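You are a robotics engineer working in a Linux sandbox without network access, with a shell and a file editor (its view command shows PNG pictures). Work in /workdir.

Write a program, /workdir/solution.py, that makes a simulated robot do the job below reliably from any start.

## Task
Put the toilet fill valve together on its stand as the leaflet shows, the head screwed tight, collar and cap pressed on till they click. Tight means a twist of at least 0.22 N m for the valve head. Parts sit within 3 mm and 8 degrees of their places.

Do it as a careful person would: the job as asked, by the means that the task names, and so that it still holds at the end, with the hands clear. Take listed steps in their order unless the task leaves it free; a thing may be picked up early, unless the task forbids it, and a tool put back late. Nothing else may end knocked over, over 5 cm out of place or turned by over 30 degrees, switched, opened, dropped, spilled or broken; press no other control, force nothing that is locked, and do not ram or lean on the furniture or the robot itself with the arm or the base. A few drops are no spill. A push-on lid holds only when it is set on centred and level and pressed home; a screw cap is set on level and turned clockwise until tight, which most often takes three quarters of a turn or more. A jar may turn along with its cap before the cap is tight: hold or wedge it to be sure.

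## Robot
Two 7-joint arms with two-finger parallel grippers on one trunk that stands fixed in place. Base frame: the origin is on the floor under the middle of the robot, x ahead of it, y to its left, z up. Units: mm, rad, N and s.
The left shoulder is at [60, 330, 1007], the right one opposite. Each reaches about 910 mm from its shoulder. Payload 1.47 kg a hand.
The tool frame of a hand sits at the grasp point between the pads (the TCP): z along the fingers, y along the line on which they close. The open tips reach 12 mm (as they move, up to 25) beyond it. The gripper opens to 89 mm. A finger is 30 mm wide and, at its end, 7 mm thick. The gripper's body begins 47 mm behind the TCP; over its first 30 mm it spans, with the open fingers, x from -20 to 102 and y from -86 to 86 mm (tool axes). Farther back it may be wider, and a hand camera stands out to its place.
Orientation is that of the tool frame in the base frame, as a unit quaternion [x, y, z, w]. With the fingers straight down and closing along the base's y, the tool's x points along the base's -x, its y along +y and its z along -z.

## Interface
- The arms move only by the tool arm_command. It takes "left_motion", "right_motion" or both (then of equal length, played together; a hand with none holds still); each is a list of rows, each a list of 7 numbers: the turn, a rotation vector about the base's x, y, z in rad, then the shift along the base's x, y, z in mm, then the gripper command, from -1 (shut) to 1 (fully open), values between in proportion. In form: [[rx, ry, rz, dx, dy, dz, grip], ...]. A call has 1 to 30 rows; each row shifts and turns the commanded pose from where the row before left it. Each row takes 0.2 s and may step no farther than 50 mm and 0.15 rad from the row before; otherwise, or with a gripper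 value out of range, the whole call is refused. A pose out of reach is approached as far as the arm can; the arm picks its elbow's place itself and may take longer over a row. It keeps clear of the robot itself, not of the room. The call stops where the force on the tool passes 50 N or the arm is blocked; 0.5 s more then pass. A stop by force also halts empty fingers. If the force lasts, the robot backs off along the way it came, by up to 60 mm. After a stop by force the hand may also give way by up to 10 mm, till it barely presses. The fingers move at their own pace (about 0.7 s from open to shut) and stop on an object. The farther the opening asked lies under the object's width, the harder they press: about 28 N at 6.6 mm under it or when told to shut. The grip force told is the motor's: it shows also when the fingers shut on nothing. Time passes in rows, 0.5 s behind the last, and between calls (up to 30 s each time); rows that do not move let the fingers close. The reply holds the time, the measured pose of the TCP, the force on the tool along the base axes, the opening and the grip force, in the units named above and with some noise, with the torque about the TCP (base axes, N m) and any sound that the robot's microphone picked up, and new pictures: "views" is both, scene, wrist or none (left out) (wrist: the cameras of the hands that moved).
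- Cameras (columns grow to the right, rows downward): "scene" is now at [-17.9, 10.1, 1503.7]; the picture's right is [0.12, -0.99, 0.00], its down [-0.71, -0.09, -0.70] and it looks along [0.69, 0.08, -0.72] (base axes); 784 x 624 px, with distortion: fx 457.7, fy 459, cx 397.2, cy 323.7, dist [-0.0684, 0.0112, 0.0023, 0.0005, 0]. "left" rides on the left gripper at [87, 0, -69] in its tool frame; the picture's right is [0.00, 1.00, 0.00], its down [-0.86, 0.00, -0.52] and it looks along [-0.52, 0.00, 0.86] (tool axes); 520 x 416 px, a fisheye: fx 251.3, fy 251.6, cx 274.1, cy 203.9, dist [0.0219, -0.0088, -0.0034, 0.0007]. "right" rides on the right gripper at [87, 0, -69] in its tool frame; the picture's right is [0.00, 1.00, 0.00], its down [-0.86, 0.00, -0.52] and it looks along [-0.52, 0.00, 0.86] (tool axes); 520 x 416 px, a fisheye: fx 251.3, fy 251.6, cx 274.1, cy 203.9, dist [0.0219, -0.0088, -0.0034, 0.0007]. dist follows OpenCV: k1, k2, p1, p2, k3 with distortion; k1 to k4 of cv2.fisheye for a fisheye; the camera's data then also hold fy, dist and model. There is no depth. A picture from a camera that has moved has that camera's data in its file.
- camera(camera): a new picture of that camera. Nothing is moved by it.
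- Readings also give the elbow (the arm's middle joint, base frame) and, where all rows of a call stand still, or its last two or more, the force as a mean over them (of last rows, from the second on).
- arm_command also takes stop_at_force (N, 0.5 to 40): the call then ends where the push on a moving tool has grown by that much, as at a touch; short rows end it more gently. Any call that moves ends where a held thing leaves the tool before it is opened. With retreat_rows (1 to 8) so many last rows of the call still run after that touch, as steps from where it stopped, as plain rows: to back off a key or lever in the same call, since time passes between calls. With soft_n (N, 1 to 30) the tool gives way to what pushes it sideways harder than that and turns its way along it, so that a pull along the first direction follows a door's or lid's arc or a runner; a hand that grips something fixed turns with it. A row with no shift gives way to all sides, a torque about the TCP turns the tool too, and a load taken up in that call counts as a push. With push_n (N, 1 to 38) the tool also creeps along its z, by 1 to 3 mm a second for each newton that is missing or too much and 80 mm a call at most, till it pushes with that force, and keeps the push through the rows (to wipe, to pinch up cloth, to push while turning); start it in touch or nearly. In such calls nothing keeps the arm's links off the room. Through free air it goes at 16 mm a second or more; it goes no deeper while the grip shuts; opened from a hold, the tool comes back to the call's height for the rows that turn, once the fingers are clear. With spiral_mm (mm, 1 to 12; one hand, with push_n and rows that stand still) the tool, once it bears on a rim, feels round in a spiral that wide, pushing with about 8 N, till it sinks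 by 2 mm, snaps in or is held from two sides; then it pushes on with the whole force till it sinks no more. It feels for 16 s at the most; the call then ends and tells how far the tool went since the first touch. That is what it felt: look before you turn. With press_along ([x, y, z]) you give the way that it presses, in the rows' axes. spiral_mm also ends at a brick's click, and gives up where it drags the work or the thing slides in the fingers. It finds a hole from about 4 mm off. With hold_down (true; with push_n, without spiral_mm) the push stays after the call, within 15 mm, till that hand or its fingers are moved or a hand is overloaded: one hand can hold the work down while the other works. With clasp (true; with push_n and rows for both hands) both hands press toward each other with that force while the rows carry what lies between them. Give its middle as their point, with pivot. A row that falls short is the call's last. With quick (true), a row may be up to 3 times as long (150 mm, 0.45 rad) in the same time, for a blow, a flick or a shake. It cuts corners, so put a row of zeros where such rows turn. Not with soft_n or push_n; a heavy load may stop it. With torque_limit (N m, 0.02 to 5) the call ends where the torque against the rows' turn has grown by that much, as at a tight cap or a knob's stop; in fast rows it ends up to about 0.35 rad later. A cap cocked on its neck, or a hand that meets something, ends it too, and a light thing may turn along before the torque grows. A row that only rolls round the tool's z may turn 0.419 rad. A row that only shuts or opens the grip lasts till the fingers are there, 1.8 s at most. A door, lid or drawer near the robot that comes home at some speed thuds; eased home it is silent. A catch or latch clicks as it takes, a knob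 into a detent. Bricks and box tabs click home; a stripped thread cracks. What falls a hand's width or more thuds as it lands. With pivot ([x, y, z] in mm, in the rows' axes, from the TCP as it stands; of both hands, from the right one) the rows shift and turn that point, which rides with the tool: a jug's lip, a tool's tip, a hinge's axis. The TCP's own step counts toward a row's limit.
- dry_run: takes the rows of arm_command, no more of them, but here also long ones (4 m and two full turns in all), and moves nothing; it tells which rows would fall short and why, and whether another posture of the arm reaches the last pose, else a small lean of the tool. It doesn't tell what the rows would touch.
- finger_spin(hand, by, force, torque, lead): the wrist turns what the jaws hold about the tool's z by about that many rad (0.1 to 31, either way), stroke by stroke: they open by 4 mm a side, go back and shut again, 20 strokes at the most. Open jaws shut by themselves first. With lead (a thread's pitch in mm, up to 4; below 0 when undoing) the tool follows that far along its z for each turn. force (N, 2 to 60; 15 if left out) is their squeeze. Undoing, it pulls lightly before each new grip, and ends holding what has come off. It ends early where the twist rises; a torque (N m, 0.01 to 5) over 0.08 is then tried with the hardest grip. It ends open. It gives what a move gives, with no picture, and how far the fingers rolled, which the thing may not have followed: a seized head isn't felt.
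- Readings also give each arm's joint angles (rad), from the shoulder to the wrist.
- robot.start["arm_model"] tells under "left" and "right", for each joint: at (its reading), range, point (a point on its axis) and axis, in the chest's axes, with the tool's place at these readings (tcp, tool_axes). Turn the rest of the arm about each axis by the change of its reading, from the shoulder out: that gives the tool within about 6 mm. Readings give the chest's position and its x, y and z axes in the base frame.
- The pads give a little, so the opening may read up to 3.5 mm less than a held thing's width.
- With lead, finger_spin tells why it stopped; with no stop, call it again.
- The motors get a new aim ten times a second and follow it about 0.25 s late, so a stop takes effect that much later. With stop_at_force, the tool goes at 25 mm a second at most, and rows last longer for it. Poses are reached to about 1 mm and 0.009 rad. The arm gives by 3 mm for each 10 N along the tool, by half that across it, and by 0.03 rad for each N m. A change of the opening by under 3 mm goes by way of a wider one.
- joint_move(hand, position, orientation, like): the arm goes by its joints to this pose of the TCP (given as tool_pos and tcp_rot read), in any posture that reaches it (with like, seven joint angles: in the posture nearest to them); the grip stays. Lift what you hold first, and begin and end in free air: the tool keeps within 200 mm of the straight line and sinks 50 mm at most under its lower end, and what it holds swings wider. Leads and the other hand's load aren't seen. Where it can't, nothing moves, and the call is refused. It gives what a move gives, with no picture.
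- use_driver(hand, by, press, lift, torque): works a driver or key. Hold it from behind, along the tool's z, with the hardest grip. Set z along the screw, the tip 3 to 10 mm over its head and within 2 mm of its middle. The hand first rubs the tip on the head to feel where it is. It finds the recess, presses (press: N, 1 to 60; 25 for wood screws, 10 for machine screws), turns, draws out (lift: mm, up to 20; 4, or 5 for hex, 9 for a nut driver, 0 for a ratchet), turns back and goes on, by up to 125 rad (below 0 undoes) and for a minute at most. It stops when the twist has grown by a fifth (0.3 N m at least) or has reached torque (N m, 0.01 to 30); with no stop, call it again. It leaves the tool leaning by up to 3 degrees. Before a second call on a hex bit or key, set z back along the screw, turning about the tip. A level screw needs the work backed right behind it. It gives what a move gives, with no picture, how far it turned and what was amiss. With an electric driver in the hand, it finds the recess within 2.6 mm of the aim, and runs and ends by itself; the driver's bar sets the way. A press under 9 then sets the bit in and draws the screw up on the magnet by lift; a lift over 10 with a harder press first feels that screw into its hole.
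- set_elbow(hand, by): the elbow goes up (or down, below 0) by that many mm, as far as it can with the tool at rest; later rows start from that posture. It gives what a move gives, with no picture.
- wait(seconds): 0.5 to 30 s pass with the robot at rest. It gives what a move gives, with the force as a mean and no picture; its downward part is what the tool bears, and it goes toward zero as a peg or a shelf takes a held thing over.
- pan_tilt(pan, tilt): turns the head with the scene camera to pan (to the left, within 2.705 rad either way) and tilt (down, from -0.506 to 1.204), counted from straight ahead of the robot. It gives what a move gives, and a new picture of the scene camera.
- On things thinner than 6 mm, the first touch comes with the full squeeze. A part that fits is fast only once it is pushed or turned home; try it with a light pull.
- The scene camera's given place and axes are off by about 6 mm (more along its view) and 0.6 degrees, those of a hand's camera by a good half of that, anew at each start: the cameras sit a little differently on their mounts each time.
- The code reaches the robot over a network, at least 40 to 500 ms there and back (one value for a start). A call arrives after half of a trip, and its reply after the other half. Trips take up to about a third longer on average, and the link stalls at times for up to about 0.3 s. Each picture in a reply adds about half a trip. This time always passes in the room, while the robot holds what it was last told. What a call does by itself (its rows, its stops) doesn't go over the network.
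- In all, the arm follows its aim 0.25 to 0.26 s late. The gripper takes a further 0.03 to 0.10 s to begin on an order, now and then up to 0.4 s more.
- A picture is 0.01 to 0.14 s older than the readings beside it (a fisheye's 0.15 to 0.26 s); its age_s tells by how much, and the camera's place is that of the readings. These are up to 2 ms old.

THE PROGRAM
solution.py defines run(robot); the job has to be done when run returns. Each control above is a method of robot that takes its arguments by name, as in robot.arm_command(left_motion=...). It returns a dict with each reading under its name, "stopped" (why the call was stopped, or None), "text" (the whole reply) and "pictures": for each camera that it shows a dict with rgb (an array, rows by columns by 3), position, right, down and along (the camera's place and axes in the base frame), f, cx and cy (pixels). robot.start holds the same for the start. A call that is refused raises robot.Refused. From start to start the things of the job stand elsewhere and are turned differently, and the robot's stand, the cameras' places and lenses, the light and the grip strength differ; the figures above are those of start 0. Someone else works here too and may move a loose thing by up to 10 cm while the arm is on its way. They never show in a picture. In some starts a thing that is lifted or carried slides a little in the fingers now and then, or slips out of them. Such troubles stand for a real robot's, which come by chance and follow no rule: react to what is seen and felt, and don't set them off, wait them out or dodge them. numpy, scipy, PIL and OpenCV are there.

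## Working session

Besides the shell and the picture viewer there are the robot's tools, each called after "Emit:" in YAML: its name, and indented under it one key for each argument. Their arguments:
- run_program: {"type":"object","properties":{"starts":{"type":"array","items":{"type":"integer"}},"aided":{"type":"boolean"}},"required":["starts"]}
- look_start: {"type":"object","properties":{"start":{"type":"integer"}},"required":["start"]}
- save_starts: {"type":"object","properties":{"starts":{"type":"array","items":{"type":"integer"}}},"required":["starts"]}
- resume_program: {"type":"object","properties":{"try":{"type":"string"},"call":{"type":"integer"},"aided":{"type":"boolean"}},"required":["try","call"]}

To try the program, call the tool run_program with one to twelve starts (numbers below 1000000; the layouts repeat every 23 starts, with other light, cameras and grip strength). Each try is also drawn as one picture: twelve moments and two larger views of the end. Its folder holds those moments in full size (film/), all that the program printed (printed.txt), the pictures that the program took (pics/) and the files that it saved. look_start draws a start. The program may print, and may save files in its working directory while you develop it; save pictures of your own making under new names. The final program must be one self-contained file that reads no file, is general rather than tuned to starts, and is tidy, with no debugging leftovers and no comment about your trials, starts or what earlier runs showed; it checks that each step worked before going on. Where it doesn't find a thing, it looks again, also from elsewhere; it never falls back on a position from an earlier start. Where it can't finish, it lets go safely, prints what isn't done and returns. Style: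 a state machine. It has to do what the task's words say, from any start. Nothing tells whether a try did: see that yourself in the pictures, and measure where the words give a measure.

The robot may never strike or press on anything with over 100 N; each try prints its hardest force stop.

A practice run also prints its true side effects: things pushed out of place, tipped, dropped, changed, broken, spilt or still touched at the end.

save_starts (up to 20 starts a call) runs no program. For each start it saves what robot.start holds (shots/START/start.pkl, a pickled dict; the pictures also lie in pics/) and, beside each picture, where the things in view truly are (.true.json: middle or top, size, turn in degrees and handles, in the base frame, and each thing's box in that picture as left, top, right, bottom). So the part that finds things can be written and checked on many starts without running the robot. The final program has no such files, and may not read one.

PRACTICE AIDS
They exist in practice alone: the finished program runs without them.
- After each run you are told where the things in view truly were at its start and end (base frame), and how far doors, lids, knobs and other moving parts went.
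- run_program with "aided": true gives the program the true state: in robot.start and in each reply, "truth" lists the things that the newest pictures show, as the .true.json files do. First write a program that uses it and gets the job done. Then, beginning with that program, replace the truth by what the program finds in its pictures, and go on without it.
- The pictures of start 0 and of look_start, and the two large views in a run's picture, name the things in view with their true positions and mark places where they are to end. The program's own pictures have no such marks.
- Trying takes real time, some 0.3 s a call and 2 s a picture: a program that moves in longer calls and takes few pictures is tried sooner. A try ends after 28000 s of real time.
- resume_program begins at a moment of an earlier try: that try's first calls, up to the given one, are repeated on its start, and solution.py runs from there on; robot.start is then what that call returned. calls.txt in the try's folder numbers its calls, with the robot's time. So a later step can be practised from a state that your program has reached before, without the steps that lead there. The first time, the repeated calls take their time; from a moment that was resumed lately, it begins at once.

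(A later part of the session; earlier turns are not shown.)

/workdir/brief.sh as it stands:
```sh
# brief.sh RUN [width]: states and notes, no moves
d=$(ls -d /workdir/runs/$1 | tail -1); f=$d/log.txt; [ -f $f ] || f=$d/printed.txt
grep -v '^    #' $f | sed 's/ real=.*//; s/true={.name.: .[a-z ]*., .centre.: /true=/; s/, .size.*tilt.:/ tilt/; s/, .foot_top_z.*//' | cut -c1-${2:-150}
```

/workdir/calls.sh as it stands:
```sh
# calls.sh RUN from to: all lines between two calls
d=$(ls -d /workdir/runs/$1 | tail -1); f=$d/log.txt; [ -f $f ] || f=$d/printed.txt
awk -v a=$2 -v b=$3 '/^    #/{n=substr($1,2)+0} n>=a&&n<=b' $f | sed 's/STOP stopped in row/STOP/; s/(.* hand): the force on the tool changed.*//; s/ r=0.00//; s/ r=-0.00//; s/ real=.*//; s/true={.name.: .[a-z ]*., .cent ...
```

Emit:
run_program:
  starts: [3,10,14,17]
  aided: true

```text
start 3: the program ran to its end; ended at 749 s after 411 calls; force stops 0; side effects: none; picture: runs/034_start3/film.png
truly, at the start (base frame, mm): valve stand middle [708.0, -30.0, 822.0], turned -95.0 degrees; cone washer middle [650.0, 237.0, 747.0], turned -116.0 degrees; float cup middle [656.0, 120.0, 765.0], turned 4.0 degrees; inlet filter middle [726.0, 113.0, 755.0], turned 4.0 degrees; valve seal middle [574.0, -297.0, 749.0], turned -77.0 degrees; lock collar middle [601.0, -47.0, 748.0], turned -86.0 degrees; valve head middle [602.0, -204.0, 757.0], turned -138.0 degrees; valve cap middle [755.0, -189.0, 754.0], turned 174.0 degrees; filter holder middle [595.0, -115.0, 748.0], turned -90.0 degrees
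truly, at the end (base frame, mm): valve stand middle [711.0, -24.0, 822.0], turned -99.0 degrees; cone washer middle [711.0, -24.0, 767.0], turned -139.0 degrees; float cup middle [711.0, -25.0, 816.0], turned -10.0 degrees; valve seal middle [710.0, -24.0, 928.0], turned -56.0 degrees; lock collar middle [711.0, -24.0, 783.0], turned -49.0 degrees; valve head middle [711.0, -24.0, 909.0], turned -145.0 degrees; valve cap middle [711.0, -24.0, 930.0], turned -172.0 degrees
{'The fill valve is put together.': 1}

start 10: the program ran to its end; ended at 805 s after 478 calls; force stops 0; side effects: none; picture: runs/034_start10/film.png
truly, at the start (base frame, mm): valve stand middle [576.0, -226.0, 822.0], turned 113.0 degrees; cone washer middle [691.0, 359.0, 747.0], turned 47.0 degrees; float cup middle [645.0, 164.0, 765.0], turned 22.0 degrees; inlet filter middle [715.0, -75.0, 755.0], turned 166.0 degrees; valve seal middle [538.0, -25.0, 749.0], turned 12.0 degrees; lock collar middle [579.0, 47.0, 748.0], turned -151.0 degrees; valve head middle [684.0, 62.0, 757.0], turned -37.0 degrees; valve cap middle [815.0, -102.0, 754.0], turned -117.0 degrees; filter holder middle [595.0, -65.0, 748.0], turned -90.0 degrees
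truly, at the end (base frame, mm): valve stand middle [581.0, -220.0, 822.0], turned 106.0 degrees; cone washer middle [582.0, -220.0, 767.0], turned -10.0 degrees; float cup middle [580.0, -219.0, 816.0], turned -16.0 degrees; lock collar middle [581.0, -220.0, 783.0], turned -177.0 degrees; valve head middle [581.0, -220.0, 909.0], turned -86.0 degrees; valve cap middle [581.0, -220.0, 930.0], turned -134.0 degrees
{'Setback: the inlet filter is not in the fingers as it should': 1, 'The fill valve is put together.': 1}

start 14: the program ran to its end; ended at 883 s after 448 calls; force stops 0; side effects: none; picture: runs/034_start14/film.png
truly, at the start (base frame, mm): valve stand middle [561.0, -445.0, 822.0], turned 127.0 degrees; cone washer middle [615.0, -344.0, 747.0], turned 117.0 degrees; float cup middle [613.0, -167.0, 765.0], turned -7.0 degrees; inlet filter middle [693.0, -304.0, 755.0], turned 144.0 degrees; valve seal middle [410.0, -661.0, 749.0], turned 5.0 degrees; lock collar middle [695.0, -216.0, 748.0], turned 160.0 degrees; valve head middle [370.0, -562.0, 757.0], turned 76.0 degrees; valve cap middle [258.0, -596.0, 754.0], turned 118.0 degrees; filter holder middle [410.0, -431.0, 748.0], turned -135.0 degrees
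truly, at the end (base frame, mm): valve stand middle [581.0, -526.0, 822.0], turned 125.0 degrees; cone washer middle [581.0, -526.0, 767.0], turned 95.0 degrees; float cup middle [582.0, -526.0, 816.0], turned -46.0 degrees; valve seal middle [581.0, -525.0, 928.0], turned 27.0 degrees; lock collar middle [581.0, -526.0, 783.0], turned 100.0 degrees; valve head middle [581.0, -526.0, 909.0], turned 71.0 degrees; valve cap middle [581.0, -526.0, 930.0], turned 150.0 degrees
{'Setback: a finger met something beside the lock collar.': 4, 'The fill valve is put together.': 1}

start 17: the program ran to its end; ended at 735 s after 425 calls; force stops 0; side effects: none; picture: runs/034_start17/film.png
truly, at the start (base frame, mm): valve stand middle [697.0, -15.0, 822.0], turned -83.0 degrees; cone washer middle [603.0, 92.0, 747.0], turned 12.0 degrees; float cup middle [730.0, 127.0, 765.0], turned 85.0 degrees; inlet filter middle [543.0, -1.0, 755.0], turned 159.0 degrees; valve seal middle [595.0, 18.0, 749.0], turned -128.0 degrees; lock collar middle [607.0, 203.0, 748.0], turned -63.0 degrees; valve head middle [665.0, -139.0, 757.0], turned 74.0 degrees; valve cap middle [815.0, -257.0, 754.0], turned 27.0 degrees; filter holder middle [595.0, -165.0, 748.0], turned -90.0 degrees
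truly, at the end (base frame, mm): valve stand middle [705.0, -4.0, 822.0], turned -96.0 degrees; cone washer middle [705.0, -4.0, 767.0], turned 1.0 degrees; float cup middle [706.0, -3.0, 816.0], turned 59.0 degrees; inlet filter middle [706.0, -4.0, 899.0], turned 151.0 degrees; valve seal middle [706.0, -4.0, 928.0], turned -136.0 degrees; lock collar middle [705.0, -4.0, 783.0], turned -92.0 degrees; valve head middle [705.0, -4.0, 909.0], turned 36.0 degrees; valve cap middle [705.0, -4.0, 930.0], turned 48.0 degrees
{'Setback: the cone washer is not in the fingers as it should ': 1, 'The fill valve is put together.': 1}
```

```bash
cd /workdir; sh brief.sh 034_start10 170 | grep -v observe | head -150
```

```text
== begin [cone washer] call 0 t=0
== search [cone washer] call 2 t=9
   locate shift=[-0.02 -0.69  0.  ] support=0.88 err=[-1.7  2.7  0.5] tilt=0
   locate shift=[ 2.21 -0.6   0.  ] support=0.83 err=[0.6 2.8 0.5] tilt=0
   locate shift=[ 1.22 -0.39  0.  ] support=0.85 err=[-0.4  3.   0.5] tilt=0
   locate shift=[-1.25 -1.6   0.  ] support=0.89 err=[-2.9  1.8  0.5] tilt=0
   locate shift=[-0.18 -0.7   0.  ] support=0.90 err=[-1.8  2.6  0.5] tilt=0
   locate shift=[0.04 0.04 0.  ] support=0.91 err=[-0.4  0.   0. ] tilt=0
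   locate shift=[ 0. -0.  0.] support=0.84 err=[-0.4 -0.   0. ] tilt=0
   locate shift=[ 0.06 -0.05  0.  ] support=0.91 err=[-0.3 -0.1  0. ] tilt=0
   locate shift=[-0.04 -0.1   0.  ] support=0.94 err=[-0.4 -0.1  0. ] tilt=0
   locate shift=[ 0.   -0.04  0.  ] support=0.93 err=[-0.4 -0.1  0. ] tilt=0
   locate shift=[0.02 0.02 0.  ] support=0.93 err=[-0.4 -0.   0. ] tilt=0
   locate shift=[-0.  0.  0.] support=0.86 err=[-0.4 -0.   0. ] tilt=0
   locate shift=[ 0.07 -0.04  0.  ] support=0.91 err=[-0.3 -0.1  0. ] tilt=0
   locate shift=[-0.04 -0.1   0.  ] support=0.94 err=[-0.4 -0.1  0. ] tilt=0
   locate shift=[ 0.01 -0.02  0.  ] support=0.93 err=[-0.4 -0.   0. ] tilt=0
   calibrate 5 views mount=[ 0.12 -0.15 -0.08  0.29 -2.99 -0.53] foot=[ 575.6  -226.01  739.52] misfit=0.16 err=[-0.4 -0.   0. ] tilt=0
   locate shift=[0.59 0.17 0.  ] support=0.90 err=[ 0.4 -2.7  0. ] tilt=0
   locate shift=[-1.34  0.94  0.  ] support=0.69 err=[-1.5 -1.9  0. ] tilt=0
   locate shift=[-1.61  0.36  0.  ] support=0.89 err=[-1.8 -2.5  0. ] tilt=0
   locate shift=[-0.67 -0.64  0.  ] support=0.91 err=[-0.8 -3.5  0. ] tilt=0
   locate shift=[0.05 0.12 0.  ] support=0.95 err=[ 0.4 -0.4 -0. ] tilt=0
   locate shift=[0.04 0.04 0.  ] support=0.84 err=[ 0.4 -0.4 -0. ] tilt=0
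   locate shift=[0.02 0.02 0.  ] support=0.91 err=[ 0.4 -0.5 -0. ] tilt=0
   locate shift=[ 0.02 -0.1   0.  ] support=0.92 err=[ 0.4 -0.6 -0. ] tilt=0
   locate shift=[0.06 0.1  0.  ] support=0.95 err=[ 0.4 -0.4 -0. ] tilt=0
   locate shift=[0.03 0.04 0.  ] support=0.84 err=[ 0.4 -0.4 -0. ] tilt=0
   locate shift=[0.01 0.05 0.  ] support=0.91 err=[ 0.4 -0.4 -0. ] tilt=0
   locate shift=[ 0.02 -0.07  0.  ] support=0.93 err=[ 0.4 -0.5 -0. ] tilt=0
   calibrate 4 views mount=[ 0.24 -0.21 -0.18 -3.21 -2.17  1.31] foot=[ 576.37 -226.49  739.47] misfit=0.18 err=[ 0.4 -0.5 -0. ] tilt=0
== choose [cone washer] call 51 t=84
   plan cone washer left tilt=1.1 az=0.06->-0.82 cost=0.0+0.0 spot=None
== approach [cone washer] call 51 t=84
   plan cone washer left tilt=1.1 az=0.05->-0.82 cost=-0.8+0.0 spot=None
== grasp [cone washer] call 56 t=94
== offer [cone washer] call 66 t=113
   fit_held shift=[-0.1  -0.81  0.57] lean=0.3 support=0.69 err=[-0.1 -0.6  0.3] tilt=0
   locate shift=[-0.71  0.28  0.  ] support=0.95 err=[-0.3 -0.2 -0. ] tilt=0
== insert [cone washer] call 71 t=121
== lower [cone washer] call 74 t=126
== release [cone washer] call 76 t=135
== inspect [cone washer] call 80 t=142
      [truth] moved cone washer [595.0, -130.0, 932.0] -> [577.0, -226.0, 767.0] tilt 0
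   height_on_stand cone washer 21.0 stand err=[ 0.1  0.  -0. ] tilt=0 true=[577.0, -226.0, 767.0] tilt 0
== next_part [cone washer] call 82 t=144
== choose [lock collar] call 82 t=144
   plan lock collar left tilt=1.1 az=0.04->-0.82 cost=0.0+0.0 spot=None
== approach [lock collar] call 82 t=144
== choose [lock collar] call 86 t=149
   plan lock collar left tilt=1.1 az=-0.51->-0.82 cost=0.0+0.0 spot=None
== approach [lock collar] call 86 t=149
   plan lock collar left tilt=1.1 az=-0.50->-0.82 cost=-0.8+0.0 spot=None
== grasp [lock collar] call 90 t=154
== offer [lock collar] call 100 t=174
   fit_held shift=[-0.18 -0.55  0.66] lean=0.2 support=0.62 err=[ 0.3 -0.3 -0.3] tilt=0
   locate shift=[-0.16  1.11  0.  ] support=0.89 err=[-0.  -0.5 -0. ] tilt=0
== insert [lock collar] call 104 t=178
== lower [lock collar] call 109 t=186
== press [lock collar] call 111 t=194
== release [lock collar] call 111 t=194
== inspect [lock collar] call 115 t=201
      [truth] moved lock collar [594.0, -131.0, 933.0] -> [576.0, -226.0, 783.0] tilt 0
   height_on_stand lock collar 36.0 stand err=[-0.2  0.1 -0. ] tilt=0 true=[576.0, -226.0, 783.0] tilt 0
== next_part [lock collar] call 117 t=202
== choose [float cup] call 117 t=202
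   plan float cup left tilt=1.1 az=-0.28->-0.82 cost=0.0+0.0 spot=None
== approach [float cup] call 117 t=202
   plan float cup left tilt=1.1 az=-0.28->-0.81 cost=-0.8+0.0 spot=None
== grasp [float cup] call 121 t=207
== offer [float cup] call 132 t=226
   fit_held shift=[ 0.06 -0.68  0.77] lean=0.4 support=0.95 err=[-0.1 -0.9  0.2] tilt=0
   locate shift=[-1.58 -8.38  0.  ] support=0.94 err=[-0.1 -0.5 -0. ] tilt=0
   fit_held shift=[ 0.03 -0.67  0.71] lean=0.4 support=0.94 err=[-0.1 -0.9  0.3] tilt=0
   locate shift=[0.01 0.03 0.  ] support=0.96 err=[-0.  -0.5 -0. ] tilt=0
== insert [float cup] call 139 t=233
== lower [float cup] call 145 t=242
== release [float cup] call 147 t=249
== inspect [float cup] call 151 t=256
   height_on_stand float cup 50.0 stand err=[-0.3 -0.2 -0. ] tilt=0 true=[576.0, -225.0, 816.0] tilt 0
== next_part [float cup] call 153 t=257
== choose [inlet filter] call 153 t=257
   plan inlet filter left tilt=1.1 az=-0.55->-0.82 cost=0.0+0.0 spot=None
== approach [inlet filter] call 153 t=257
   plan inlet filter left tilt=1.1 az=-0.55->-0.82 cost=-0.8+0.0 spot=None
== grasp [inlet filter] call 157 t=263
Setback: the inlet filter is not in the fingers as it should be.
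== recover [inlet filter] call 167 t=281
== review [inlet filter] call 171 t=288
      [truth] moved inlet filter [715.0, -75.0, 755.0] -> [721.0, -77.0, 749.0] tilt 79
== inspect [inlet filter] call 175 t=292
   height_on_stand inlet filter None stand err=[-0.7  0.3 -0. ] tilt=0 true=[721.0, -77.0, 749.0] tilt 79
== choose [inlet filter] call 177 t=294
   plan inlet filter left tilt=1.1 az=-0.58->-0.50 cost=1.6+0.0 spot=[596.96  34.28 739.47]
== approach [inlet filter] call 177 t=294
   plan inlet filter left tilt=1.1 az=-0.58->-0.50 cost=0.7+0.0 spot=[596.96  34.28 739.47]
== grasp [inlet filter] call 181 t=301
== set_down [inlet filter] call 192 t=323
== choose [inlet filter] call 203 t=338
   plan inlet filter left tilt=0.0 az=-0.44->-1.80 cost=1.1+4.6 spot=[576.96  51.41 739.47]
== approach [inlet filter] call 203 t=338
   plan inlet filter left tilt=0.0 az=-0.41->-1.69 cost=0.3+4.6 spot=[597.77 113.56 739.47]
== grasp [inlet filter] call 207 t=346
== set_down [inlet filter] call 218 t=367
== choose [inlet filter] call 230 t=387
   plan inlet filter left tilt=1.1 az=-0.38->-0.82 cost=0.0+0.0 spot=None
== approach [inlet filter] call 230 t=387
   plan inlet filter left tilt=1.1 az=-0.38->-0.82 cost=-0.8+0.0 spot=None
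== grasp [inlet filter] call 236 t=397
== offer [inlet filter] call 246 t=417
   fit_held shift=[ 0.1  -0.82 -0.11] lean=0.1 support=0.72 err=[-0.4 -1.  -0.6] tilt=0
   locate shift=[-0.37  2.06  0.  ] support=0.84 err=[-0.3 -0.3 -0. ] tilt=0
   fit_held shift=[ 0.11 -0.94 -0.13] lean=0.1 support=0.72 err=[-0.4 -1.1 -0.6] tilt=0
   locate shift=[-0.03 -0.13  0.  ] support=0.83 err=[-0.4 -0.5 -0. ] tilt=0
== insert [inlet filter] call 252 t=425
== lower [inlet filter] call 256 t=432
== release [inlet filter] call 257 t=436
== inspect [inlet filter] call 261 t=441
   height_on_stand inlet filter 146.0 stand err=[-0.9  0.3 -0. ] tilt=0 true=[576.0, -226.0, 899.0] tilt 0
== next_part [inlet filter] call 263 t=442
== choose [valve head] call 263 t=442
   plan valve head left tilt=1.1 az=-0.41->-0.82 cost=0.0+0.0 spot=None
== approach [valve head] call 263 t=442
   plan valve head left tilt=1.1 az=-0.41->-0.83 cost=-0.8+0.0 spot=None
== grasp [valve head] call 267 t=448
== offer [valve head] call 277 t=467
   fit_held shift=[-0.17 -0.67  0.29] lean=0.2 support=0.65 err=[-0.  -0.6 -0.3] tilt=0
   locate shift=[0.5  0.86 0.  ] support=0.75 err=[-0.3 -1.6 -0. ] tilt=0
== insert [valve head] call 281 t=472
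== lower [valve head] call 287 t=480
== release [valve head] call 288 t=482
== inspect [valve head] call 292 t=486
   height_on_stand valve head 159.0 stand err=[-1.   0.3 -0. ] tilt=0 true=[576.0, -226.0, 915.0] tilt 0
== grip_head [valve head] call 294 t=488
   stroke right tilt=0.0 sweep=1.5
== screw [valve head] call 298 t=498
   height_on_stand valve head 157.78257899139388 stand err=[ 0.4 -0.4 -0. ] tilt=0 true=[576.0, -226.0, 915.0] tilt 0
== screw [valve head] call 309 t=522
   height_on_stand valve head 156.87486370304407 stand err=[ 0.5 -0.3 -0. ] tilt=0 true=[576.0, -226.0, 914.0] tilt 0
== screw [valve head] call 320 t=546
   height_on_stand valve head 155.83522884675708 stand err=[ 0.6 -0.3 -0. ] tilt=0 true=[576.0, -226.0, 913.0] tilt 0
== screw [valve head] call 331 t=570
   height_on_stand valve head 154.8635330152779 stand err=[-0.2 -0.2 -0. ] tilt=0 true=[577.0, -226.0, 912.0] tilt 0
== screw [valve head] call 344 t=595
   height_on_stand valve head 153.79187176194327 stand err=[-0.2 -0.3 -0. ] tilt=0 true=[578.0, -224.0, 911.0] tilt 0
== screw [valve head] call 355 t=618
   height_on_stand valve head 152.98176862792064 stand err=[ 0.2 -0.4 -0. ] tilt=0 true=[578.0, -224.0, 910.0] tilt 0
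== screw [valve head] call 366 t=642
   height_on_stand valve head 152.0 stand err=[-0.2 -0.7 -0. ] tilt=0 true=[579.0, -222.0, 909.0] tilt 0
== next_part [valve head] call 397 t=684
```

View /workdir/runs/034_start10/film.png

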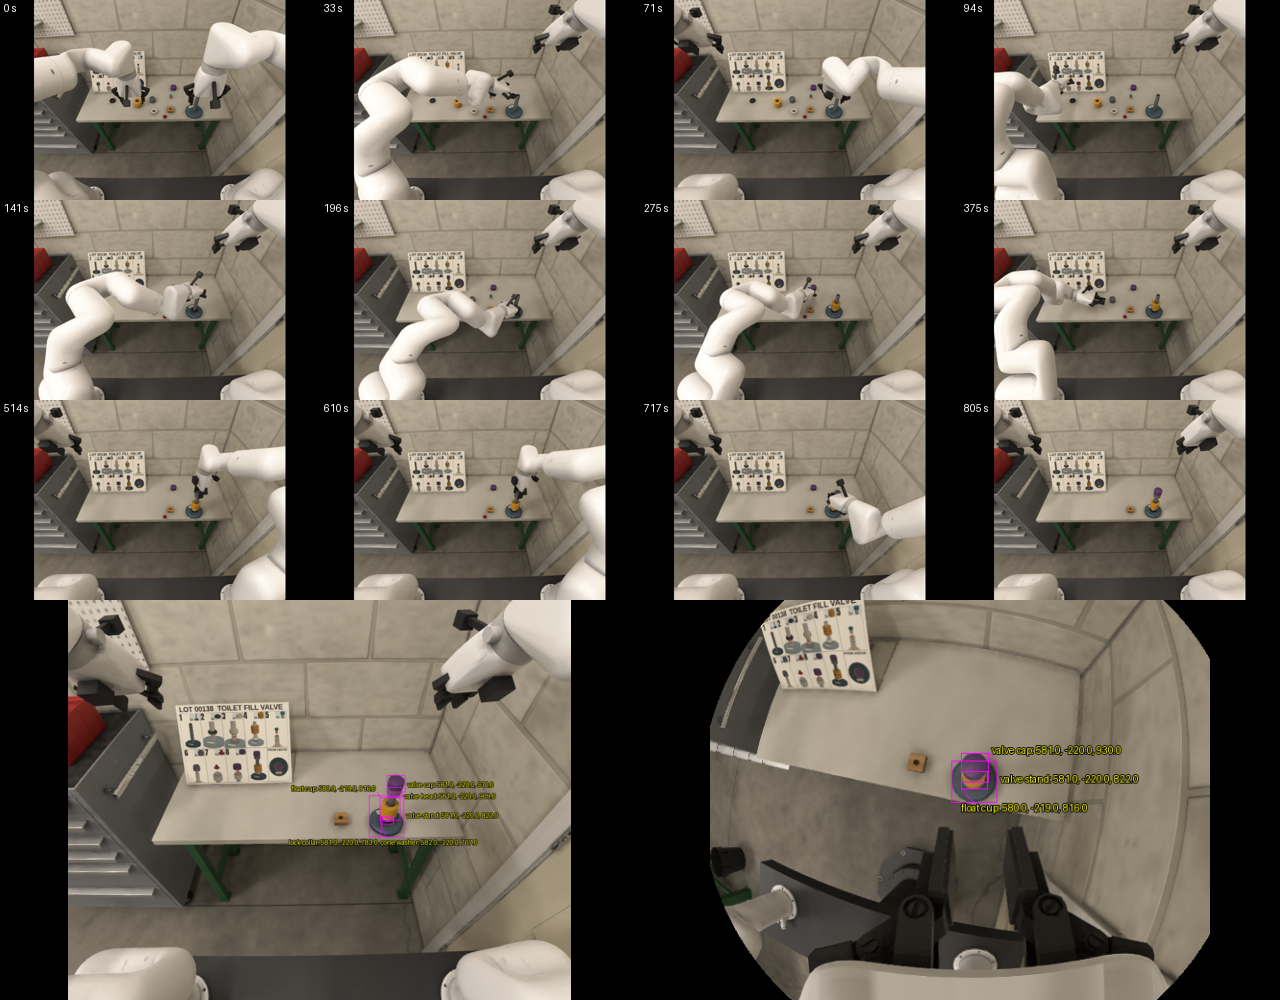

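```bash
cd /workdir; sh brief.sh 034_start14 170 | grep -v "locate shift.*err.*0\. \]" | awk '/== choose \[lock/{f=1} f' | head -60; echo ......; sh brief.sh 034_start17 170 | grep -v "locate shift" | head -60
```

```text
== choose [lock collar] call 68 t=134
   plan lock collar right tilt=0.45 az=0.18->0.10 cost=1.0+0.7 spot=[ 599.15 -277.8   738.27]
== approach [lock collar] call 68 t=134
   observe stand*:1.7/1 holder:1.8/1 collar*:2.0/1 cup*:2.0/1 filter*:2.0/1 head:0.7/7 seal:2.0/5 cap:0.9/2
   plan lock collar right tilt=1.1 az=0.63->-0.36 cost=9.5+0.0 spot=None
== approach [lock collar] call 74 t=144
   observe stand:1.7/1 holder:1.8/1 collar*:2.0/1 cup*:2.0/1 filter:2.0/1 head:0.7/7 seal:2.0/5 cap:0.9/2
   plan lock collar right tilt=1.1 az=0.63->-0.36 cost=9.0+0.0 spot=None
== grasp [lock collar] call 78 t=151
   observe collar*:2.0/1
Setback: a finger met something beside the lock collar.
== recover [lock collar] call 86 t=170
== choose [lock collar] call 88 t=176
   plan lock collar right tilt=1.1 az=0.63->-0.36 cost=9.0+0.0 spot=None
== approach [lock collar] call 88 t=176
   observe stand:1.7/1 holder:1.8/1 collar*:1.1/1 cup*:2.0/1 filter:2.0/1 head:0.7/7 seal:2.0/5 cap:0.9/2
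   plan lock collar right tilt=-0.3 az=-1.39->0.10 cost=2.1+0.0 spot=[ 599.15 -277.8   738.27]
== approach [lock collar] call 92 t=180
   observe stand:1.7/1 holder:1.8/1 collar*:2.0/2 cup*:2.0/3 filter*:2.0/1 head:0.7/7 seal:2.0/5 cap:0.9/2
   plan lock collar right tilt=-0.3 az=-1.39->0.10 cost=1.3+0.0 spot=[ 599.15 -277.8   738.27]
== grasp [lock collar] call 96 t=191
   observe collar*:2.0/3
== choose [lock collar] call 101 t=206
   plan lock collar right tilt=1.1 az=0.63->-0.36 cost=9.2+0.0 spot=None
== approach [lock collar] call 101 t=206
   observe stand:1.7/1 holder:1.8/1 collar*:2.0/1 cup*:2.0/3 filter:2.0/1 head:0.7/7 seal:2.0/5 cap:0.9/2
   plan lock collar right tilt=1.1 az=0.63->-0.36 cost=4.6+0.0 spot=None
== grasp [lock collar] call 106 t=216
   observe collar*:2.0/2
Setback: a finger met something beside the lock collar.
== recover [lock collar] call 114 t=239
== choose [lock collar] call 116 t=245
   plan lock collar right tilt=1.1 az=0.63->-0.36 cost=5.1+0.0 spot=None
== approach [lock collar] call 116 t=245
   observe stand:1.7/1 holder*:1.9/337 collar*:2.0/1 cup*:2.0/2 filter:2.0/1 head:0.7/7 seal:2.0/5 cap*:1.0/606
   plan lock collar right tilt=1.1 az=0.63->-0.36 cost=4.8+0.0 spot=None
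== grasp [lock collar] call 120 t=250
   observe collar*:2.0/1
Setback: a finger met something beside the lock collar.
== recover [lock collar] call 128 t=274
== choose [lock collar] call 130 t=280
   plan lock collar right tilt=1.1 az=0.63->-0.36 cost=4.4+0.0 spot=None
== approach [lock collar] call 130 t=280
   observe stand:1.7/1 holder*:2.0/341 collar*:2.0/1 cup*:2.0/2 filter:2.0/1 head:0.7/7 seal:2.0/5 cap*:1.3/606
   plan lock collar right tilt=1.1 az=0.63->-0.36 cost=4.8+0.0 spot=None
== grasp [lock collar] call 134 t=284
   observe collar*:2.0/1
Setback: a finger met something beside the lock collar.
== recover [lock collar] call 142 t=309
== choose [lock collar] call 144 t=315
   plan lock collar right tilt=1.1 az=0.63->-0.36 cost=4.8+0.0 spot=None
== approach [lock collar] call 144 t=315
   observe stand:1.7/1 holder*:2.0/337 collar*:2.0/1 cup*:2.0/1 filter:2.0/1 head:0.7/7 seal:2.0/5 cap*:1.5/606
   plan lock collar right tilt=1.1 az=0.63->-0.36 cost=4.7+0.0 spot=None
== grasp [lock collar] call 148 t=319
   observe collar*:2.0/1
== offer [lock collar] call 158 t=346
   fit_held shift=[0.17 0.49 0.96] lean=0.2 support=0.53 err=[ 0.6  0.8 -1.3] tilt=0
   locate shift=[-0.21 -0.65  0.  ] support=0.88 err=[ 1.  -0.2 -1.2] tilt=0
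== insert [lock collar] call 162 t=353
......
== begin [cone washer] call 0 t=0
   observe stand:0.4/14 holder:0.5/11 washer:0.4/13 collar:0.4/10 cup:0.3/26 filter:0.6/11 head:0.3/13 seal:0.6/12 cap:-
== search [cone washer] call 2 t=9
   observe stand:0.8/14 holder:1.1/11 washer:0.8/13 collar:0.8/10 cup:0.8/26 filter:1.1/11 head:0.7/13 seal:1.1/12 cap:0.5/17
   observe stand*:0.7/2 holder*:0.9/4 washer*:0.8/3 collar*:1.6/4 cup*:0.9/3 filter*:0.9/4 head*:0.6/3 seal*:0.9/4 cap*:0.8/2
   observe stand*:1.4/3 holder*:1.4/3 washer*:1.5/5 collar:1.6/4 cup*:1.7/5 filter*:1.6/5 head*:1.3/3 seal*:1.7/5 cap*:1.6/1
   observe stand*:2.0/1
   observe stand*:2.0/2
   observe stand*:2.0/1
   observe stand*:2.0/4
   observe stand*:2.0/4
   observe stand*:2.0/5
   calibrate 6 views mount=[ 0.05 -0.14 -0.04 -0.59 -3.16  4.29] foot=[697.03 -15.07 738.13] misfit=0.24 err=[ 0.  -0.1 -1.4] tilt=0
   observe stand*:2.0/2 holder*:2.0/1 washer*:2.0/5 collar*:2.0/3 cup*:2.0/4 filter:1.6/5 head:1.3/3 seal*:2.0/4 cap*:2.0/1
   observe stand*:2.0/2 holder*:2.0/3 washer*:2.0/2 collar*:2.0/3 cup*:2.0/3 filter*:2.0/2 head*:2.0/2 seal*:2.0/3 cap*:2.0/2
   observe stand*:2.0/2
   observe stand*:2.0/2
   observe stand*:2.0/2
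   observe stand*:2.0/2
   observe stand*:2.0/2
   observe stand*:2.0/2
   calibrate 6 views mount=[ 0.12  0.02 -0.15  1.12 -3.17  0.58] foot=[697.99 -15.09 738.29] misfit=0.21 err=[ 1.  -0.1 -1.2] tilt=0
== choose [cone washer] call 58 t=106
   plan cone washer left tilt=1.1 az=-0.41->-0.50 cost=0.0+0.0 spot=None
== approach [cone washer] call 58 t=106
   observe stand*:2.0/1 holder*:2.0/2 washer*:1.1/0 collar:2.0/3 cup*:2.0/1 filter:2.0/2 head*:0.9/2 seal*:1.3/1 cap*:2.0/3
   plan cone washer left tilt=1.1 az=-0.41->-0.50 cost=-0.8+0.0 spot=None
== grasp [cone washer] call 63 t=117
   observe washer*:1.8/0
== offer [cone washer] call 72 t=136
   fit_held shift=[ 0.45 -0.61  0.37] lean=0.1 support=0.47 err=[ 0.4 -0.3 -1.2] tilt=0
== insert [cone washer] call 76 t=141
== lower [cone washer] call 82 t=150
Setback: the cone washer is not in the fingers as it should be.
== recover [cone washer] call 84 t=154
== review [cone washer] call 88 t=160
      [truth] moved cone washer [639.0, 63.0, 931.0] -> [697.0, -16.0, 767.0] tilt 0
   observe stand*:2.0/1
== inspect [cone washer] call 92 t=164
   height_on_stand cone washer 20.667293532535634 stand err=[ 0.7 -0.4 -1.2] tilt=0 true=[697.0, -16.0, 767.0] tilt 0
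== next_part [cone washer] call 94 t=166
== choose [lock collar] call 94 t=166
   plan lock collar left tilt=1.1 az=-0.23->-0.50 cost=0.0+0.0 spot=None
== approach [lock collar] call 94 t=166
   observe stand*:2.0/3 holder*:2.0/1 collar*:2.0/1 cup*:2.0/0 filter*:2.0/2 head*:1.5/3 seal:1.3/1 cap*:2.0/3
   plan lock collar left tilt=1.1 az=-0.23->-0.50 cost=-0.8+0.0 spot=None
== grasp [lock collar] call 98 t=172
   observe collar*:2.0/1
== offer [lock collar] call 108 t=192
   fit_held shift=[ 0.35 -0.55  0.81] lean=0.3 support=0.56 err=[ 0.  -0.8 -0.5] tilt=0
   fit_held shift=[ 0.4  -0.55  0.83] lean=0.3 support=0.60 err=[ 0.1 -0.8 -1.5] tilt=0
== insert [lock collar] call 114 t=199
== lower [lock collar] call 120 t=208
== press [lock collar] call 122 t=216
== release [lock collar] call 122 t=216
== inspect [lock collar] call 126 t=224
      [truth] moved lock collar [640.0, 63.0, 931.0] -> [697.0, -15.0, 783.0] tilt 0
   height_on_stand lock collar 36.0 stand err=[ 0.2 -0.3 -1.2] tilt=0 true=[697.0, -15.0, 783.0] tilt 0
== next_part [lock collar] call 128 t=225
== choose [float cup] call 128 t=225
```

```bash
cd /workdir; sh calls.sh 034_start14 68 90 190; sh calls.sh 034_start14 106 116 190;  sh calls.sh 034_start14 148 160 190; sh calls.sh 034_start14 1 68 190 | grep -v "locate\|^ #.* w d" | head -90
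```

```text
 #69 137 r a d=[ 0. 0. 29.] p=[473.0, -487.2, 976.9] F=[0.7, -1.5, -0.2] Tz=-0.01 w=57.7 
 #70 139 r j d=[0 0 0] p=[696.0, -214.7, 978.4] F=[0.1, 0.0, -0.1] Tz=0.02 w=57.7 [0.154, 0.293, 0.028, 1.801, -0.021, 0.595, 0.017]
 #71 142 r a d=[ 0. 0. -40.] p=[695.3, -215.0, 938.0] F=[-0.9, 1.0, 0.0] Tz=0.0 w=57.7 6 
 #72 143 r a d=[0. 0. 0.] p=[695.2, -214.9, 938.1] F=[0.25, -0.1, 0.1] Tz=0.04 w=88.8 
 #73 144 r w d=[0 0 0] p=[695.2, -214.9, 938.1] F=[-0.05, 0.15, 0.21] Tz=0.0 w=88.8 
 observe stand*:1.7/1 holder:1.8/1 collar*:2.0/1 cup*:2.0/1 filter*:2.0/1 head:0.7/7 seal:2.0/5 cap:0.9/2
 plan lock collar right tilt=1.1 az=0.63->-0.36 cost=9.5+0.0 spot=None
== approach [lock collar] call 74 t=144
 #75 149 r j d=[0 0 0] p=[686.0, -221.5, 938.1] F=[0.2, -0.2, -0.4] Tz=0.02 w=88.8 [-0.185, 0.545, 0.026, 1.977, -1.204, -0.733, 0.653]
 #76 150 r a d=[0. 0. 0.] p=[686.5, -221.9, 938.4] F=[-0.25, -0.14, -0.37] Tz=0.0 w=88.8 
 #77 151 r w d=[0 0 0] p=[686.5, -221.9, 938.4] F=[0.0, -0.34, -0.02] Tz=0.03 w=88.8 
 observe stand:1.7/1 holder:1.8/1 collar*:2.0/1 cup*:2.0/1 filter:2.0/1 head:0.7/7 seal:2.0/5 cap:0.9/2
 plan lock collar right tilt=1.1 az=0.63->-0.36 cost=9.0+0.0 spot=None
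== grasp [lock collar] call 78 t=151
 #79 154 r a d=[0.6 0.2 0. ] p=[686.5, -221.9, 938.4] F=[0.0, -0.1, 0.4] Tz=0.04 w=88.8 
 #80 156 r a d=[0. 0. 0.] p=[686.5, -221.9, 938.4] F=[0.0, -0.06, -0.02] Tz=-0.01 w=52.7 
 #81 162 r a d=[ 0. 0. -135.2] p=[687.1, -222.1, 803.5] F=[0.0, -0.3, -0.5] Tz=0.0 w=52.7 5 
 #82 164 r w d=[0 0 0] p=[686.9, -222.2, 803.5] F=[-0.03, 0.38, 0.16] Tz=0.02 w=52.7 
 observe collar*:2.0/1
 #84 165 r a d=[-0.1 0. 0. ] p=[686.9, -222.2, 803.5] F=[0.9, 0.1, 0.0] Tz=0.0 w=52.7 
 #85 168 r a d=[ 0. 0. -37.] p=[686.9, -222.0, 776.8] F=[0.7, 0.0, -0.3] Tz=0.0 w=52.7 4 STOP 10 
 #86 170 r a d=[ -0.3 -0. -10.8] p=[686.6, -222.6, 775.8] F=[-0.4, -0.6, 0.6] Tz=0.02 w=52.7 4 STOP 3 
Setback: a finger met something beside the lock collar.
== recover [lock collar] call 86 t=170
 #87 171 r w d=[0 0 0] p=[687.4, -221.6, 776.0] F=[-0.12, 0.07, 0.4] Tz=0.0 w=52.7 
 #88 176 r a d=[ 0. 0. 202.3] p=[686.8, -222.1, 977.4] F=[1.3, 0.3, 0.1] Tz=0.02 w=52.7 
== choose [lock collar] call 88 t=176
 plan lock collar right tilt=1.1 az=0.63->-0.36 cost=9.0+0.0 spot=None
== approach [lock collar] call 88 t=176
 #89 177 r j d=[0 0 0] p=[686.8, -221.9, 938.2] F=[0.6, 0.4, -1.3] Tz=0.01 w=52.7 [-0.18, 0.546, 0.019, 1.972, -1.208, -0.735, 0.656]
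 #90 179 r a d=[0. 0. 0.] p=[686.7, -221.8, 938.2] F=[0.05, 0.09, 0.02] Tz=-0.01 w=88.9 
 #107 221 r a d=[ 0.4 -2.3 0. ] p=[686.7, -223.4, 938.2] F=[-0.5, 0.0, -0.9] Tz=-0.02 w=88.8 
 #108 223 r a d=[0. 0. 0.] p=[686.6, -222.3, 938.5] F=[0.04, 0.17, -0.2] Tz=-0.01 w=53.1 
 #109 229 r a d=[ 0. 0. -135.2] p=[686.3, -222.5, 802.8] F=[-0.6, 0.4, 0.2] Tz=0.04 w=53.1 5 
 #110 231 r w d=[0 0 0] p=[686.1, -222.5, 802.9] F=[0.02, 0.06, -0.14] Tz=0.04 w=53.1 
 observe collar*:2.0/2
 #112 235 r a d=[0.2 0.3 0. ] p=[686.8, -221.7, 802.8] F=[0.1, 0.5, 0.2] Tz=0.0 w=53.1 
 #113 238 r a d=[ 0. 0. -37.] p=[686.9, -222.4, 775.8] F=[0.2, -0.4, 0.4] Tz=0.04 w=53.1 4 STOP 10 
 #114 239 r a d=[-0. 0.4 -9.8] p=[687.0, -222.3, 775.6] F=[-0.3, 0.7, -0.4] Tz=0.03 w=53.1 4 STOP 2 
Setback: a finger met something beside the lock collar.
== recover [lock collar] call 114 t=239
 #115 240 r w d=[0 0 0] p=[686.9, -222.3, 775.7] F=[0.16, -0.18, 0.03] Tz=0.0 w=53.1 
 #116 245 r a d=[ 0. 0. 202.6] p=[686.6, -223.5, 978.4] F=[-0.6, -0.3, -0.8] Tz=0.02 w=53.1 
== choose [lock collar] call 116 t=245
 plan lock collar right tilt=1.1 az=0.63->-0.36 cost=5.1+0.0 spot=None
== approach [lock collar] call 116 t=245
 #149 326 r a d=[ 0.1 -0. 0. ] p=[686.4, -222.2, 938.1] F=[0.3, -0.1, -0.2] Tz=0.03 w=88.8 
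 #150 327 r a d=[0. 0. 0.] p=[686.4, -222.2, 938.1] F=[-0.21, -0.11, 0.1] Tz=0.01 w=52.8 
 #151 333 r a d=[ 0. 0. -135.2] p=[686.7, -222.2, 804.4] F=[0.8, -0.3, -0.5] Tz=-0.02 w=52.8 5 
 #152 335 r w d=[0 0 0] p=[686.7, -222.3, 804.6] F=[0.13, 0.59, 0.07] Tz=0.0 w=52.8 
 observe collar*:2.0/1
 #154 339 r a d=[-0.1 -0. 0. ] p=[686.7, -222.3, 804.5] F=[-0.4, 1.1, -0.4] Tz=0.02 w=52.8 
 #155 342 r a d=[ 0. 0. -37.] p=[686.9, -221.8, 767.7] F=[0.0, 0.6, -0.3] Tz=-0.02 w=52.8 4 
 #156 343 r a d=[-0.2 -0.3 -1.9] p=[686.6, -222.5, 765.0] F=[0.2, -0.2, -0.3] Tz=-0.01 w=52.8 
 #157 344 r a d=[0. 0. 0.] p=[686.6, -222.5, 765.0] F=[-0.26, -0.07, -0.03] Tz=0.01 w=39.6 
 #158 346 r a d=[ 0. 0. 50.] p=[685.7, -221.9, 814.5] F=[-0.1, -1.1, 0.2] Tz=0.0 w=39.6 
== offer [lock collar] call 158 t=346
 #159 349 r j d=[0 0 0] p=[538.7, -429.4, 813.8] F=[0.7, 0.0, -0.6] Tz=-0.01 w=39.6 [-0.192, 0.648, -0.009, 2.672, 0.009, -1.276, 0.002]
 #160 352 r a d=[ 0. 0. 135.9] p=[538.0, -429.3, 949.5] F=[0.3, -0.4, -1.2] Tz=-0.01 w=39.6 
 #1 5 l j d=[0 0 0] p=[373.0, 50.0, 1152.2] F=[0.2, -0.2, 0.7] Tz=0.02 w=88.8 [0.675, -0.157, 0.049, 1.677, 0.005, 1.623, -0.007]
 #2 8 r j d=[0 0 0] p=[355.7, -627.5, 1256.7] F=[0.1, -0.4, 0.6] Tz=-0.02 w=88.5 [-0.794, -0.546, 0.003, 1.95, 0.003, 1.138, -0.007]
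== search [cone washer] call 2 t=8
 observe stand:0.7/20 holder:1.1/19 washer:0.7/20 collar:0.7/22 cup:1.2/20 filter:1.1/22 head:0.4/19 seal:1.2/21 cap:0.5/19
 #4 12 l a d=[0. 0. 0.] p=[373.1, 49.9, 1152.1] F=[-0.06, 0.07, -0.29] Tz=-0.01 w=88.8 
 #5 14 l j d=[0 0 0] p=[521.7, -83.2, 1009.6] F=[0.2, 0.1, 0.6] Tz=0.0 w=88.8 [0.668, 0.096, 0.059, 2.19, -0.028, 0.059, 0.023]
 observe stand*:0.7/7 holder*:0.9/5 washer*:0.8/0 collar*:0.6/1 cup*:0.8/1 filter*:0.9/1 head:0.4/19 seal*:0.8/3 cap:0.5/19
 #8 20 l j d=[0 0 0] p=[399.1, -189.0, 1009.9] F=[-0.2, -0.4, -0.2] Tz=0.02 w=88.8 [0.956, 0.096, 0.037, 2.187, 0.005, 0.061, -0.005]
 observe stand*:1.3/6 holder*:1.8/1 washer*:1.5/3 collar*:1.3/4 cup*:1.6/4 filter*:1.9/5 head*:0.7/7 seal*:1.7/2 cap*:0.9/2
 #11 27 l j d=[0 0 0] p=[549.7, -381.4, 960.4] F=[-0.3, -0.1, -0.2] Tz=0.0 w=88.8 [0.888, 1.091, 0.04, 0.778, 0.908, 0.55, -1.175]
 [truth] moved valve stand [561.0, -445.0, 822.0] -> [577.0, -526.0, 822.0] tilt 0
 observe stand*:0.6/2
 #14 30 r a d=[0. 0. 0.] p=[355.6, -628.5, 1256.9] F=[-0.09, 0.07, -0.01] Tz=-0.01 w=88.5 
 #15 33 l j d=[0 0 0] p=[376.8, 55.3, 1152.3] F=[0.6, -0.2, 0.3] Tz=-0.01 w=88.8 [0.724, -0.161, -0.009, 1.682, -0.002, 1.618, 0.003]
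 #16 35 r j d=[0 0 0] p=[348.0, -713.6, 1009.8] F=[0.2, -0.4, -0.3] Tz=-0.01 w=88.5 [-0.902, -0.37, -0.033, 2.672, -0.04, 0.042, 0.026]
 observe stand*:1.1/13 holder:1.8/1 washer*:0.6/13 collar:1.3/4 cup:1.6/4 filter:1.9/5 head:0.7/7 seal*:2.0/5 cap:0.9/2
 #19 41 r j d=[0 0 0] p=[512.7, -489.9, 1009.7] F=[0.1, -0.1, -0.5] Tz=-0.02 w=88.5 [-0.368, -0.367, 0.038, 2.672, 0.054, 0.037, -0.042]
 observe stand*:0.5/4 holder:1.8/1 washer*:0.7/3 collar*:1.8/5 cup:1.6/4 filter*:2.0/3 head:0.7/7 seal:2.0/5 cap:0.9/2
 #22 47 r j d=[0 0 0] p=[462.8, -485.8, 975.1] F=[0.3, 0.9, 0.5] Tz=-0.02 w=88.5 [-0.361, -0.387, -0.007, 2.543, -0.012, 0.588, 0.01]
 observe stand*:0.6/4
 #25 52 r j d=[0 0 0] p=[484.3, -570.3, 974.6] F=[-0.4, 1.2, -0.4] Tz=-0.01 w=88.5 [-0.576, -0.075, -0.066, 2.182, 0.445, 0.887, -1.332]
 observe stand*:1.1/6
 #28 58 r j d=[0 0 0] p=[536.2, -436.9, 975.2] F=[-1.0, 0.1, 0.0] Tz=0.02 w=88.5 [-0.192, -0.073, 0.099, 2.178, -0.443, 0.887, 1.33]
 observe stand*:1.5/4
 #31 63 r j d=[0 0 0] p=[534.1, -485.0, 959.8] F=[0.3, -0.2, -0.4] Tz=0.01 w=88.5 [0.176, 0.155, -0.026, 2.407, 1.422, -0.77, -0.695]
 observe stand*:2.0/4
 #34 70 r j d=[0 0 0] p=[515.0, -533.8, 960.5] F=[-0.5, 0.5, -0.7] Tz=0.02 w=88.5 [-0.867, 0.157, -0.023, 2.4, -1.431, -0.78, 0.707]
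 observe stand*:2.0/4
 #37 74 r j d=[0 0 0] p=[537.4, -514.0, 949.4] F=[-0.5, -0.7, 0.0] Tz=0.0 w=88.5 [-0.501, 0.08, 0.138, 2.74, 0.012, -0.775, -0.014]
 observe stand*:2.0/5
 calibrate 6 views mount=[ 0.2 0.12 -0.04 -3.23 -2.29 11.91] foot=[ 578.1 -525.51 738.27] misfit=0.12 err=[ 1.1 0.5 -1.2] tilt=0
== choose [cone washer] call 39 t=76
 plan cone washer right tilt=1.1 az=-0.02->-0.36 cost=0.0+0.0 spot=None
== approach [cone washer] call 39 t=76
 #40 80 r j d=[0 0 0] p=[602.1, -341.4, 947.9] F=[0.5, 0.0, -0.8] Tz=0.02 w=88.5 [-0.024, 0.161, 0.005, 2.635, 0.003, -0.754, -0.002]
 #41 82 r a d=[ 0. 0. -10.] p=[602.5, -340.8, 938.3] F=[-0.4, -1.0, -0.8] Tz=0.03 w=88.5 6 
 #42 83 r a d=[0. 0. 0.] p=[602.5, -340.9, 938.3] F=[-0.04, 0.05, -0.1] Tz=0.0 w=88.5 
 observe stand:1.5/1 holder:1.8/1 washer*:1.4/1 collar*:2.0/2 cup:1.6/4 filter*:2.0/1 head:0.7/7 seal:2.0/5 cap:0.9/2
 plan cone washer right tilt=1.1 az=-0.03->-0.36 cost=-0.8+0.0 spot=None
== grasp [cone washer] call 44 t=84
 #45 87 r a d=[ 2. -2.8 0. ] r=-0.01 p=[603.6, -342.7, 938.4] F=[-0.5, 0.1, -0.1] Tz=0.0 w=88.5 
 #46 89 r a d=[0. 0. 0.] p=[603.6, -342.7, 938.4] F=[-0.38, -0.13, 0.06] Tz=0.0 w=56.9 
 #47 95 r a d=[ 0. 0. -136.] p=[603.6, -344.4, 800.9] F=[0.0, -0.7, 0.5] Tz=-0.02 w=56.9 5 
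 observe washer*:2.0/1
 #50 98 r a d=[0.1 0.2 0. ] p=[603.6, -344.3, 801.1] F=[0.5, -0.2, -0.1] Tz=0.0 w=56.9 
 #51 101 r a d=[ 0. 0. -37.] p=[604.8, -343.0, 764.1] F=[-0.1, -0.2, -0.3] Tz=0.0 w=56.9 4 
 #52 103 r a d=[0. 0. 0.] p=[604.7, -342.8, 764.2] F=[0.07, 0.03, 0.23] Tz=-0.01 w=44.0 
 #53 105 r a d=[ 0. 0. 50.] p=[603.3, -343.4, 814.1] F=[0.3, -0.3, -0.3] Tz=0.01 w=44.0 
== offer [cone washer] call 53 t=105
 #54 106 r j d=[0 0 0] p=[537.8, -430.8, 815.8] F=[-0.5, -1.2, 0.0] Tz=0.07 w=44.0 [-0.204, 0.637, -0.007, 2.677, -0.005, -1.271, 0.002]
 #55 108 r a d=[ 0. 0. 134.] p=[537.6, -428.9, 949.2] F=[-0.1, -0.4, -0.2] Tz=0.02 w=44.0 
 fit_held shift=[-0. 0.26 0.57] lean=0.1 support=0.48 err=[ 0.4 0. -1.4] tilt=0
== insert [cone washer] call 57 t=110
 #58 112 r a d=[ 29.5 -92.8 0. ] r=-0.16 p=[568.1, -523.0, 948.3] F=[-0.5, 0.7, -0.2] Tz=-0.02 w=44.0 
 #59 114 r a d=[ -0.2 0.3 -16.1] p=[567.5, -522.4, 932.5] F=[-0.5, -0.8, -0.4] Tz=0.02 w=44.0 5 
 #60 116 r a d=[ 0. 0. -9.] p=[567.7, -522.5, 923.9] F=[-0.5, -0.1, -0.7] Tz=0.02 w=44.0 4 
== lower [cone washer] call 60 t=116
 #61 122 r a d=[ 0. 0. -134.2] p=[567.5, -522.2, 789.7] F=[1.0, 0.1, -0.1] Tz=0.0 w=44.0 8 
 #62 124 r a d=[ 0. 0. -13.1] p=[567.2, -522.0, 784.1] F=[0.2, 0.8, 0.3] Tz=0.0 w=44.0 4 STOP 6 
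== release [cone washer] call 62 t=124
 #63 126 r a d=[0. 0. 0.] p=[567.2, -522.0, 784.2] F=[-0.04, 0.24, 0.61] Tz=0.01 w=44.0 
 #64 127 r a d=[0. 0. 0.] p=[568.0, -522.8, 784.1] F=[0.09, -0.04, 0.06] Tz=-0.02 w=57.7 
 #65 131 r a d=[ 0. 0. 175.2] p=[567.1, -522.3, 958.2] F=[-0.5, -0.4, -0.5] Tz=0.04 w=57.7 
 #66 133 r a d=[-93.2 35.1 -10. ] p=[474.1, -486.0, 948.8] F=[-0.4, 0.1, 0.2] Tz=0.0 w=57.7 
== inspect [cone washer] call 66 t=133
 [truth] moved cone washer [548.0, -431.0, 932.0] -> [577.0, -526.0, 767.0] tilt 0
 height_on_stand cone washer 20.52631134004128 stand err=[ 1.2 0.4 -1.2] tilt=0 true=[577.0, -526.0, 767.0] tilt 0
== next_part [cone washer] call 68 t=134
== choose [lock collar] call 68 t=134
 plan lock collar right tilt=0.45 az=0.18->0.10 cost=1.0+0.7 spot=[ 599.15 -277.8 738.27]
== approach [lock collar] call 68 t=134
```

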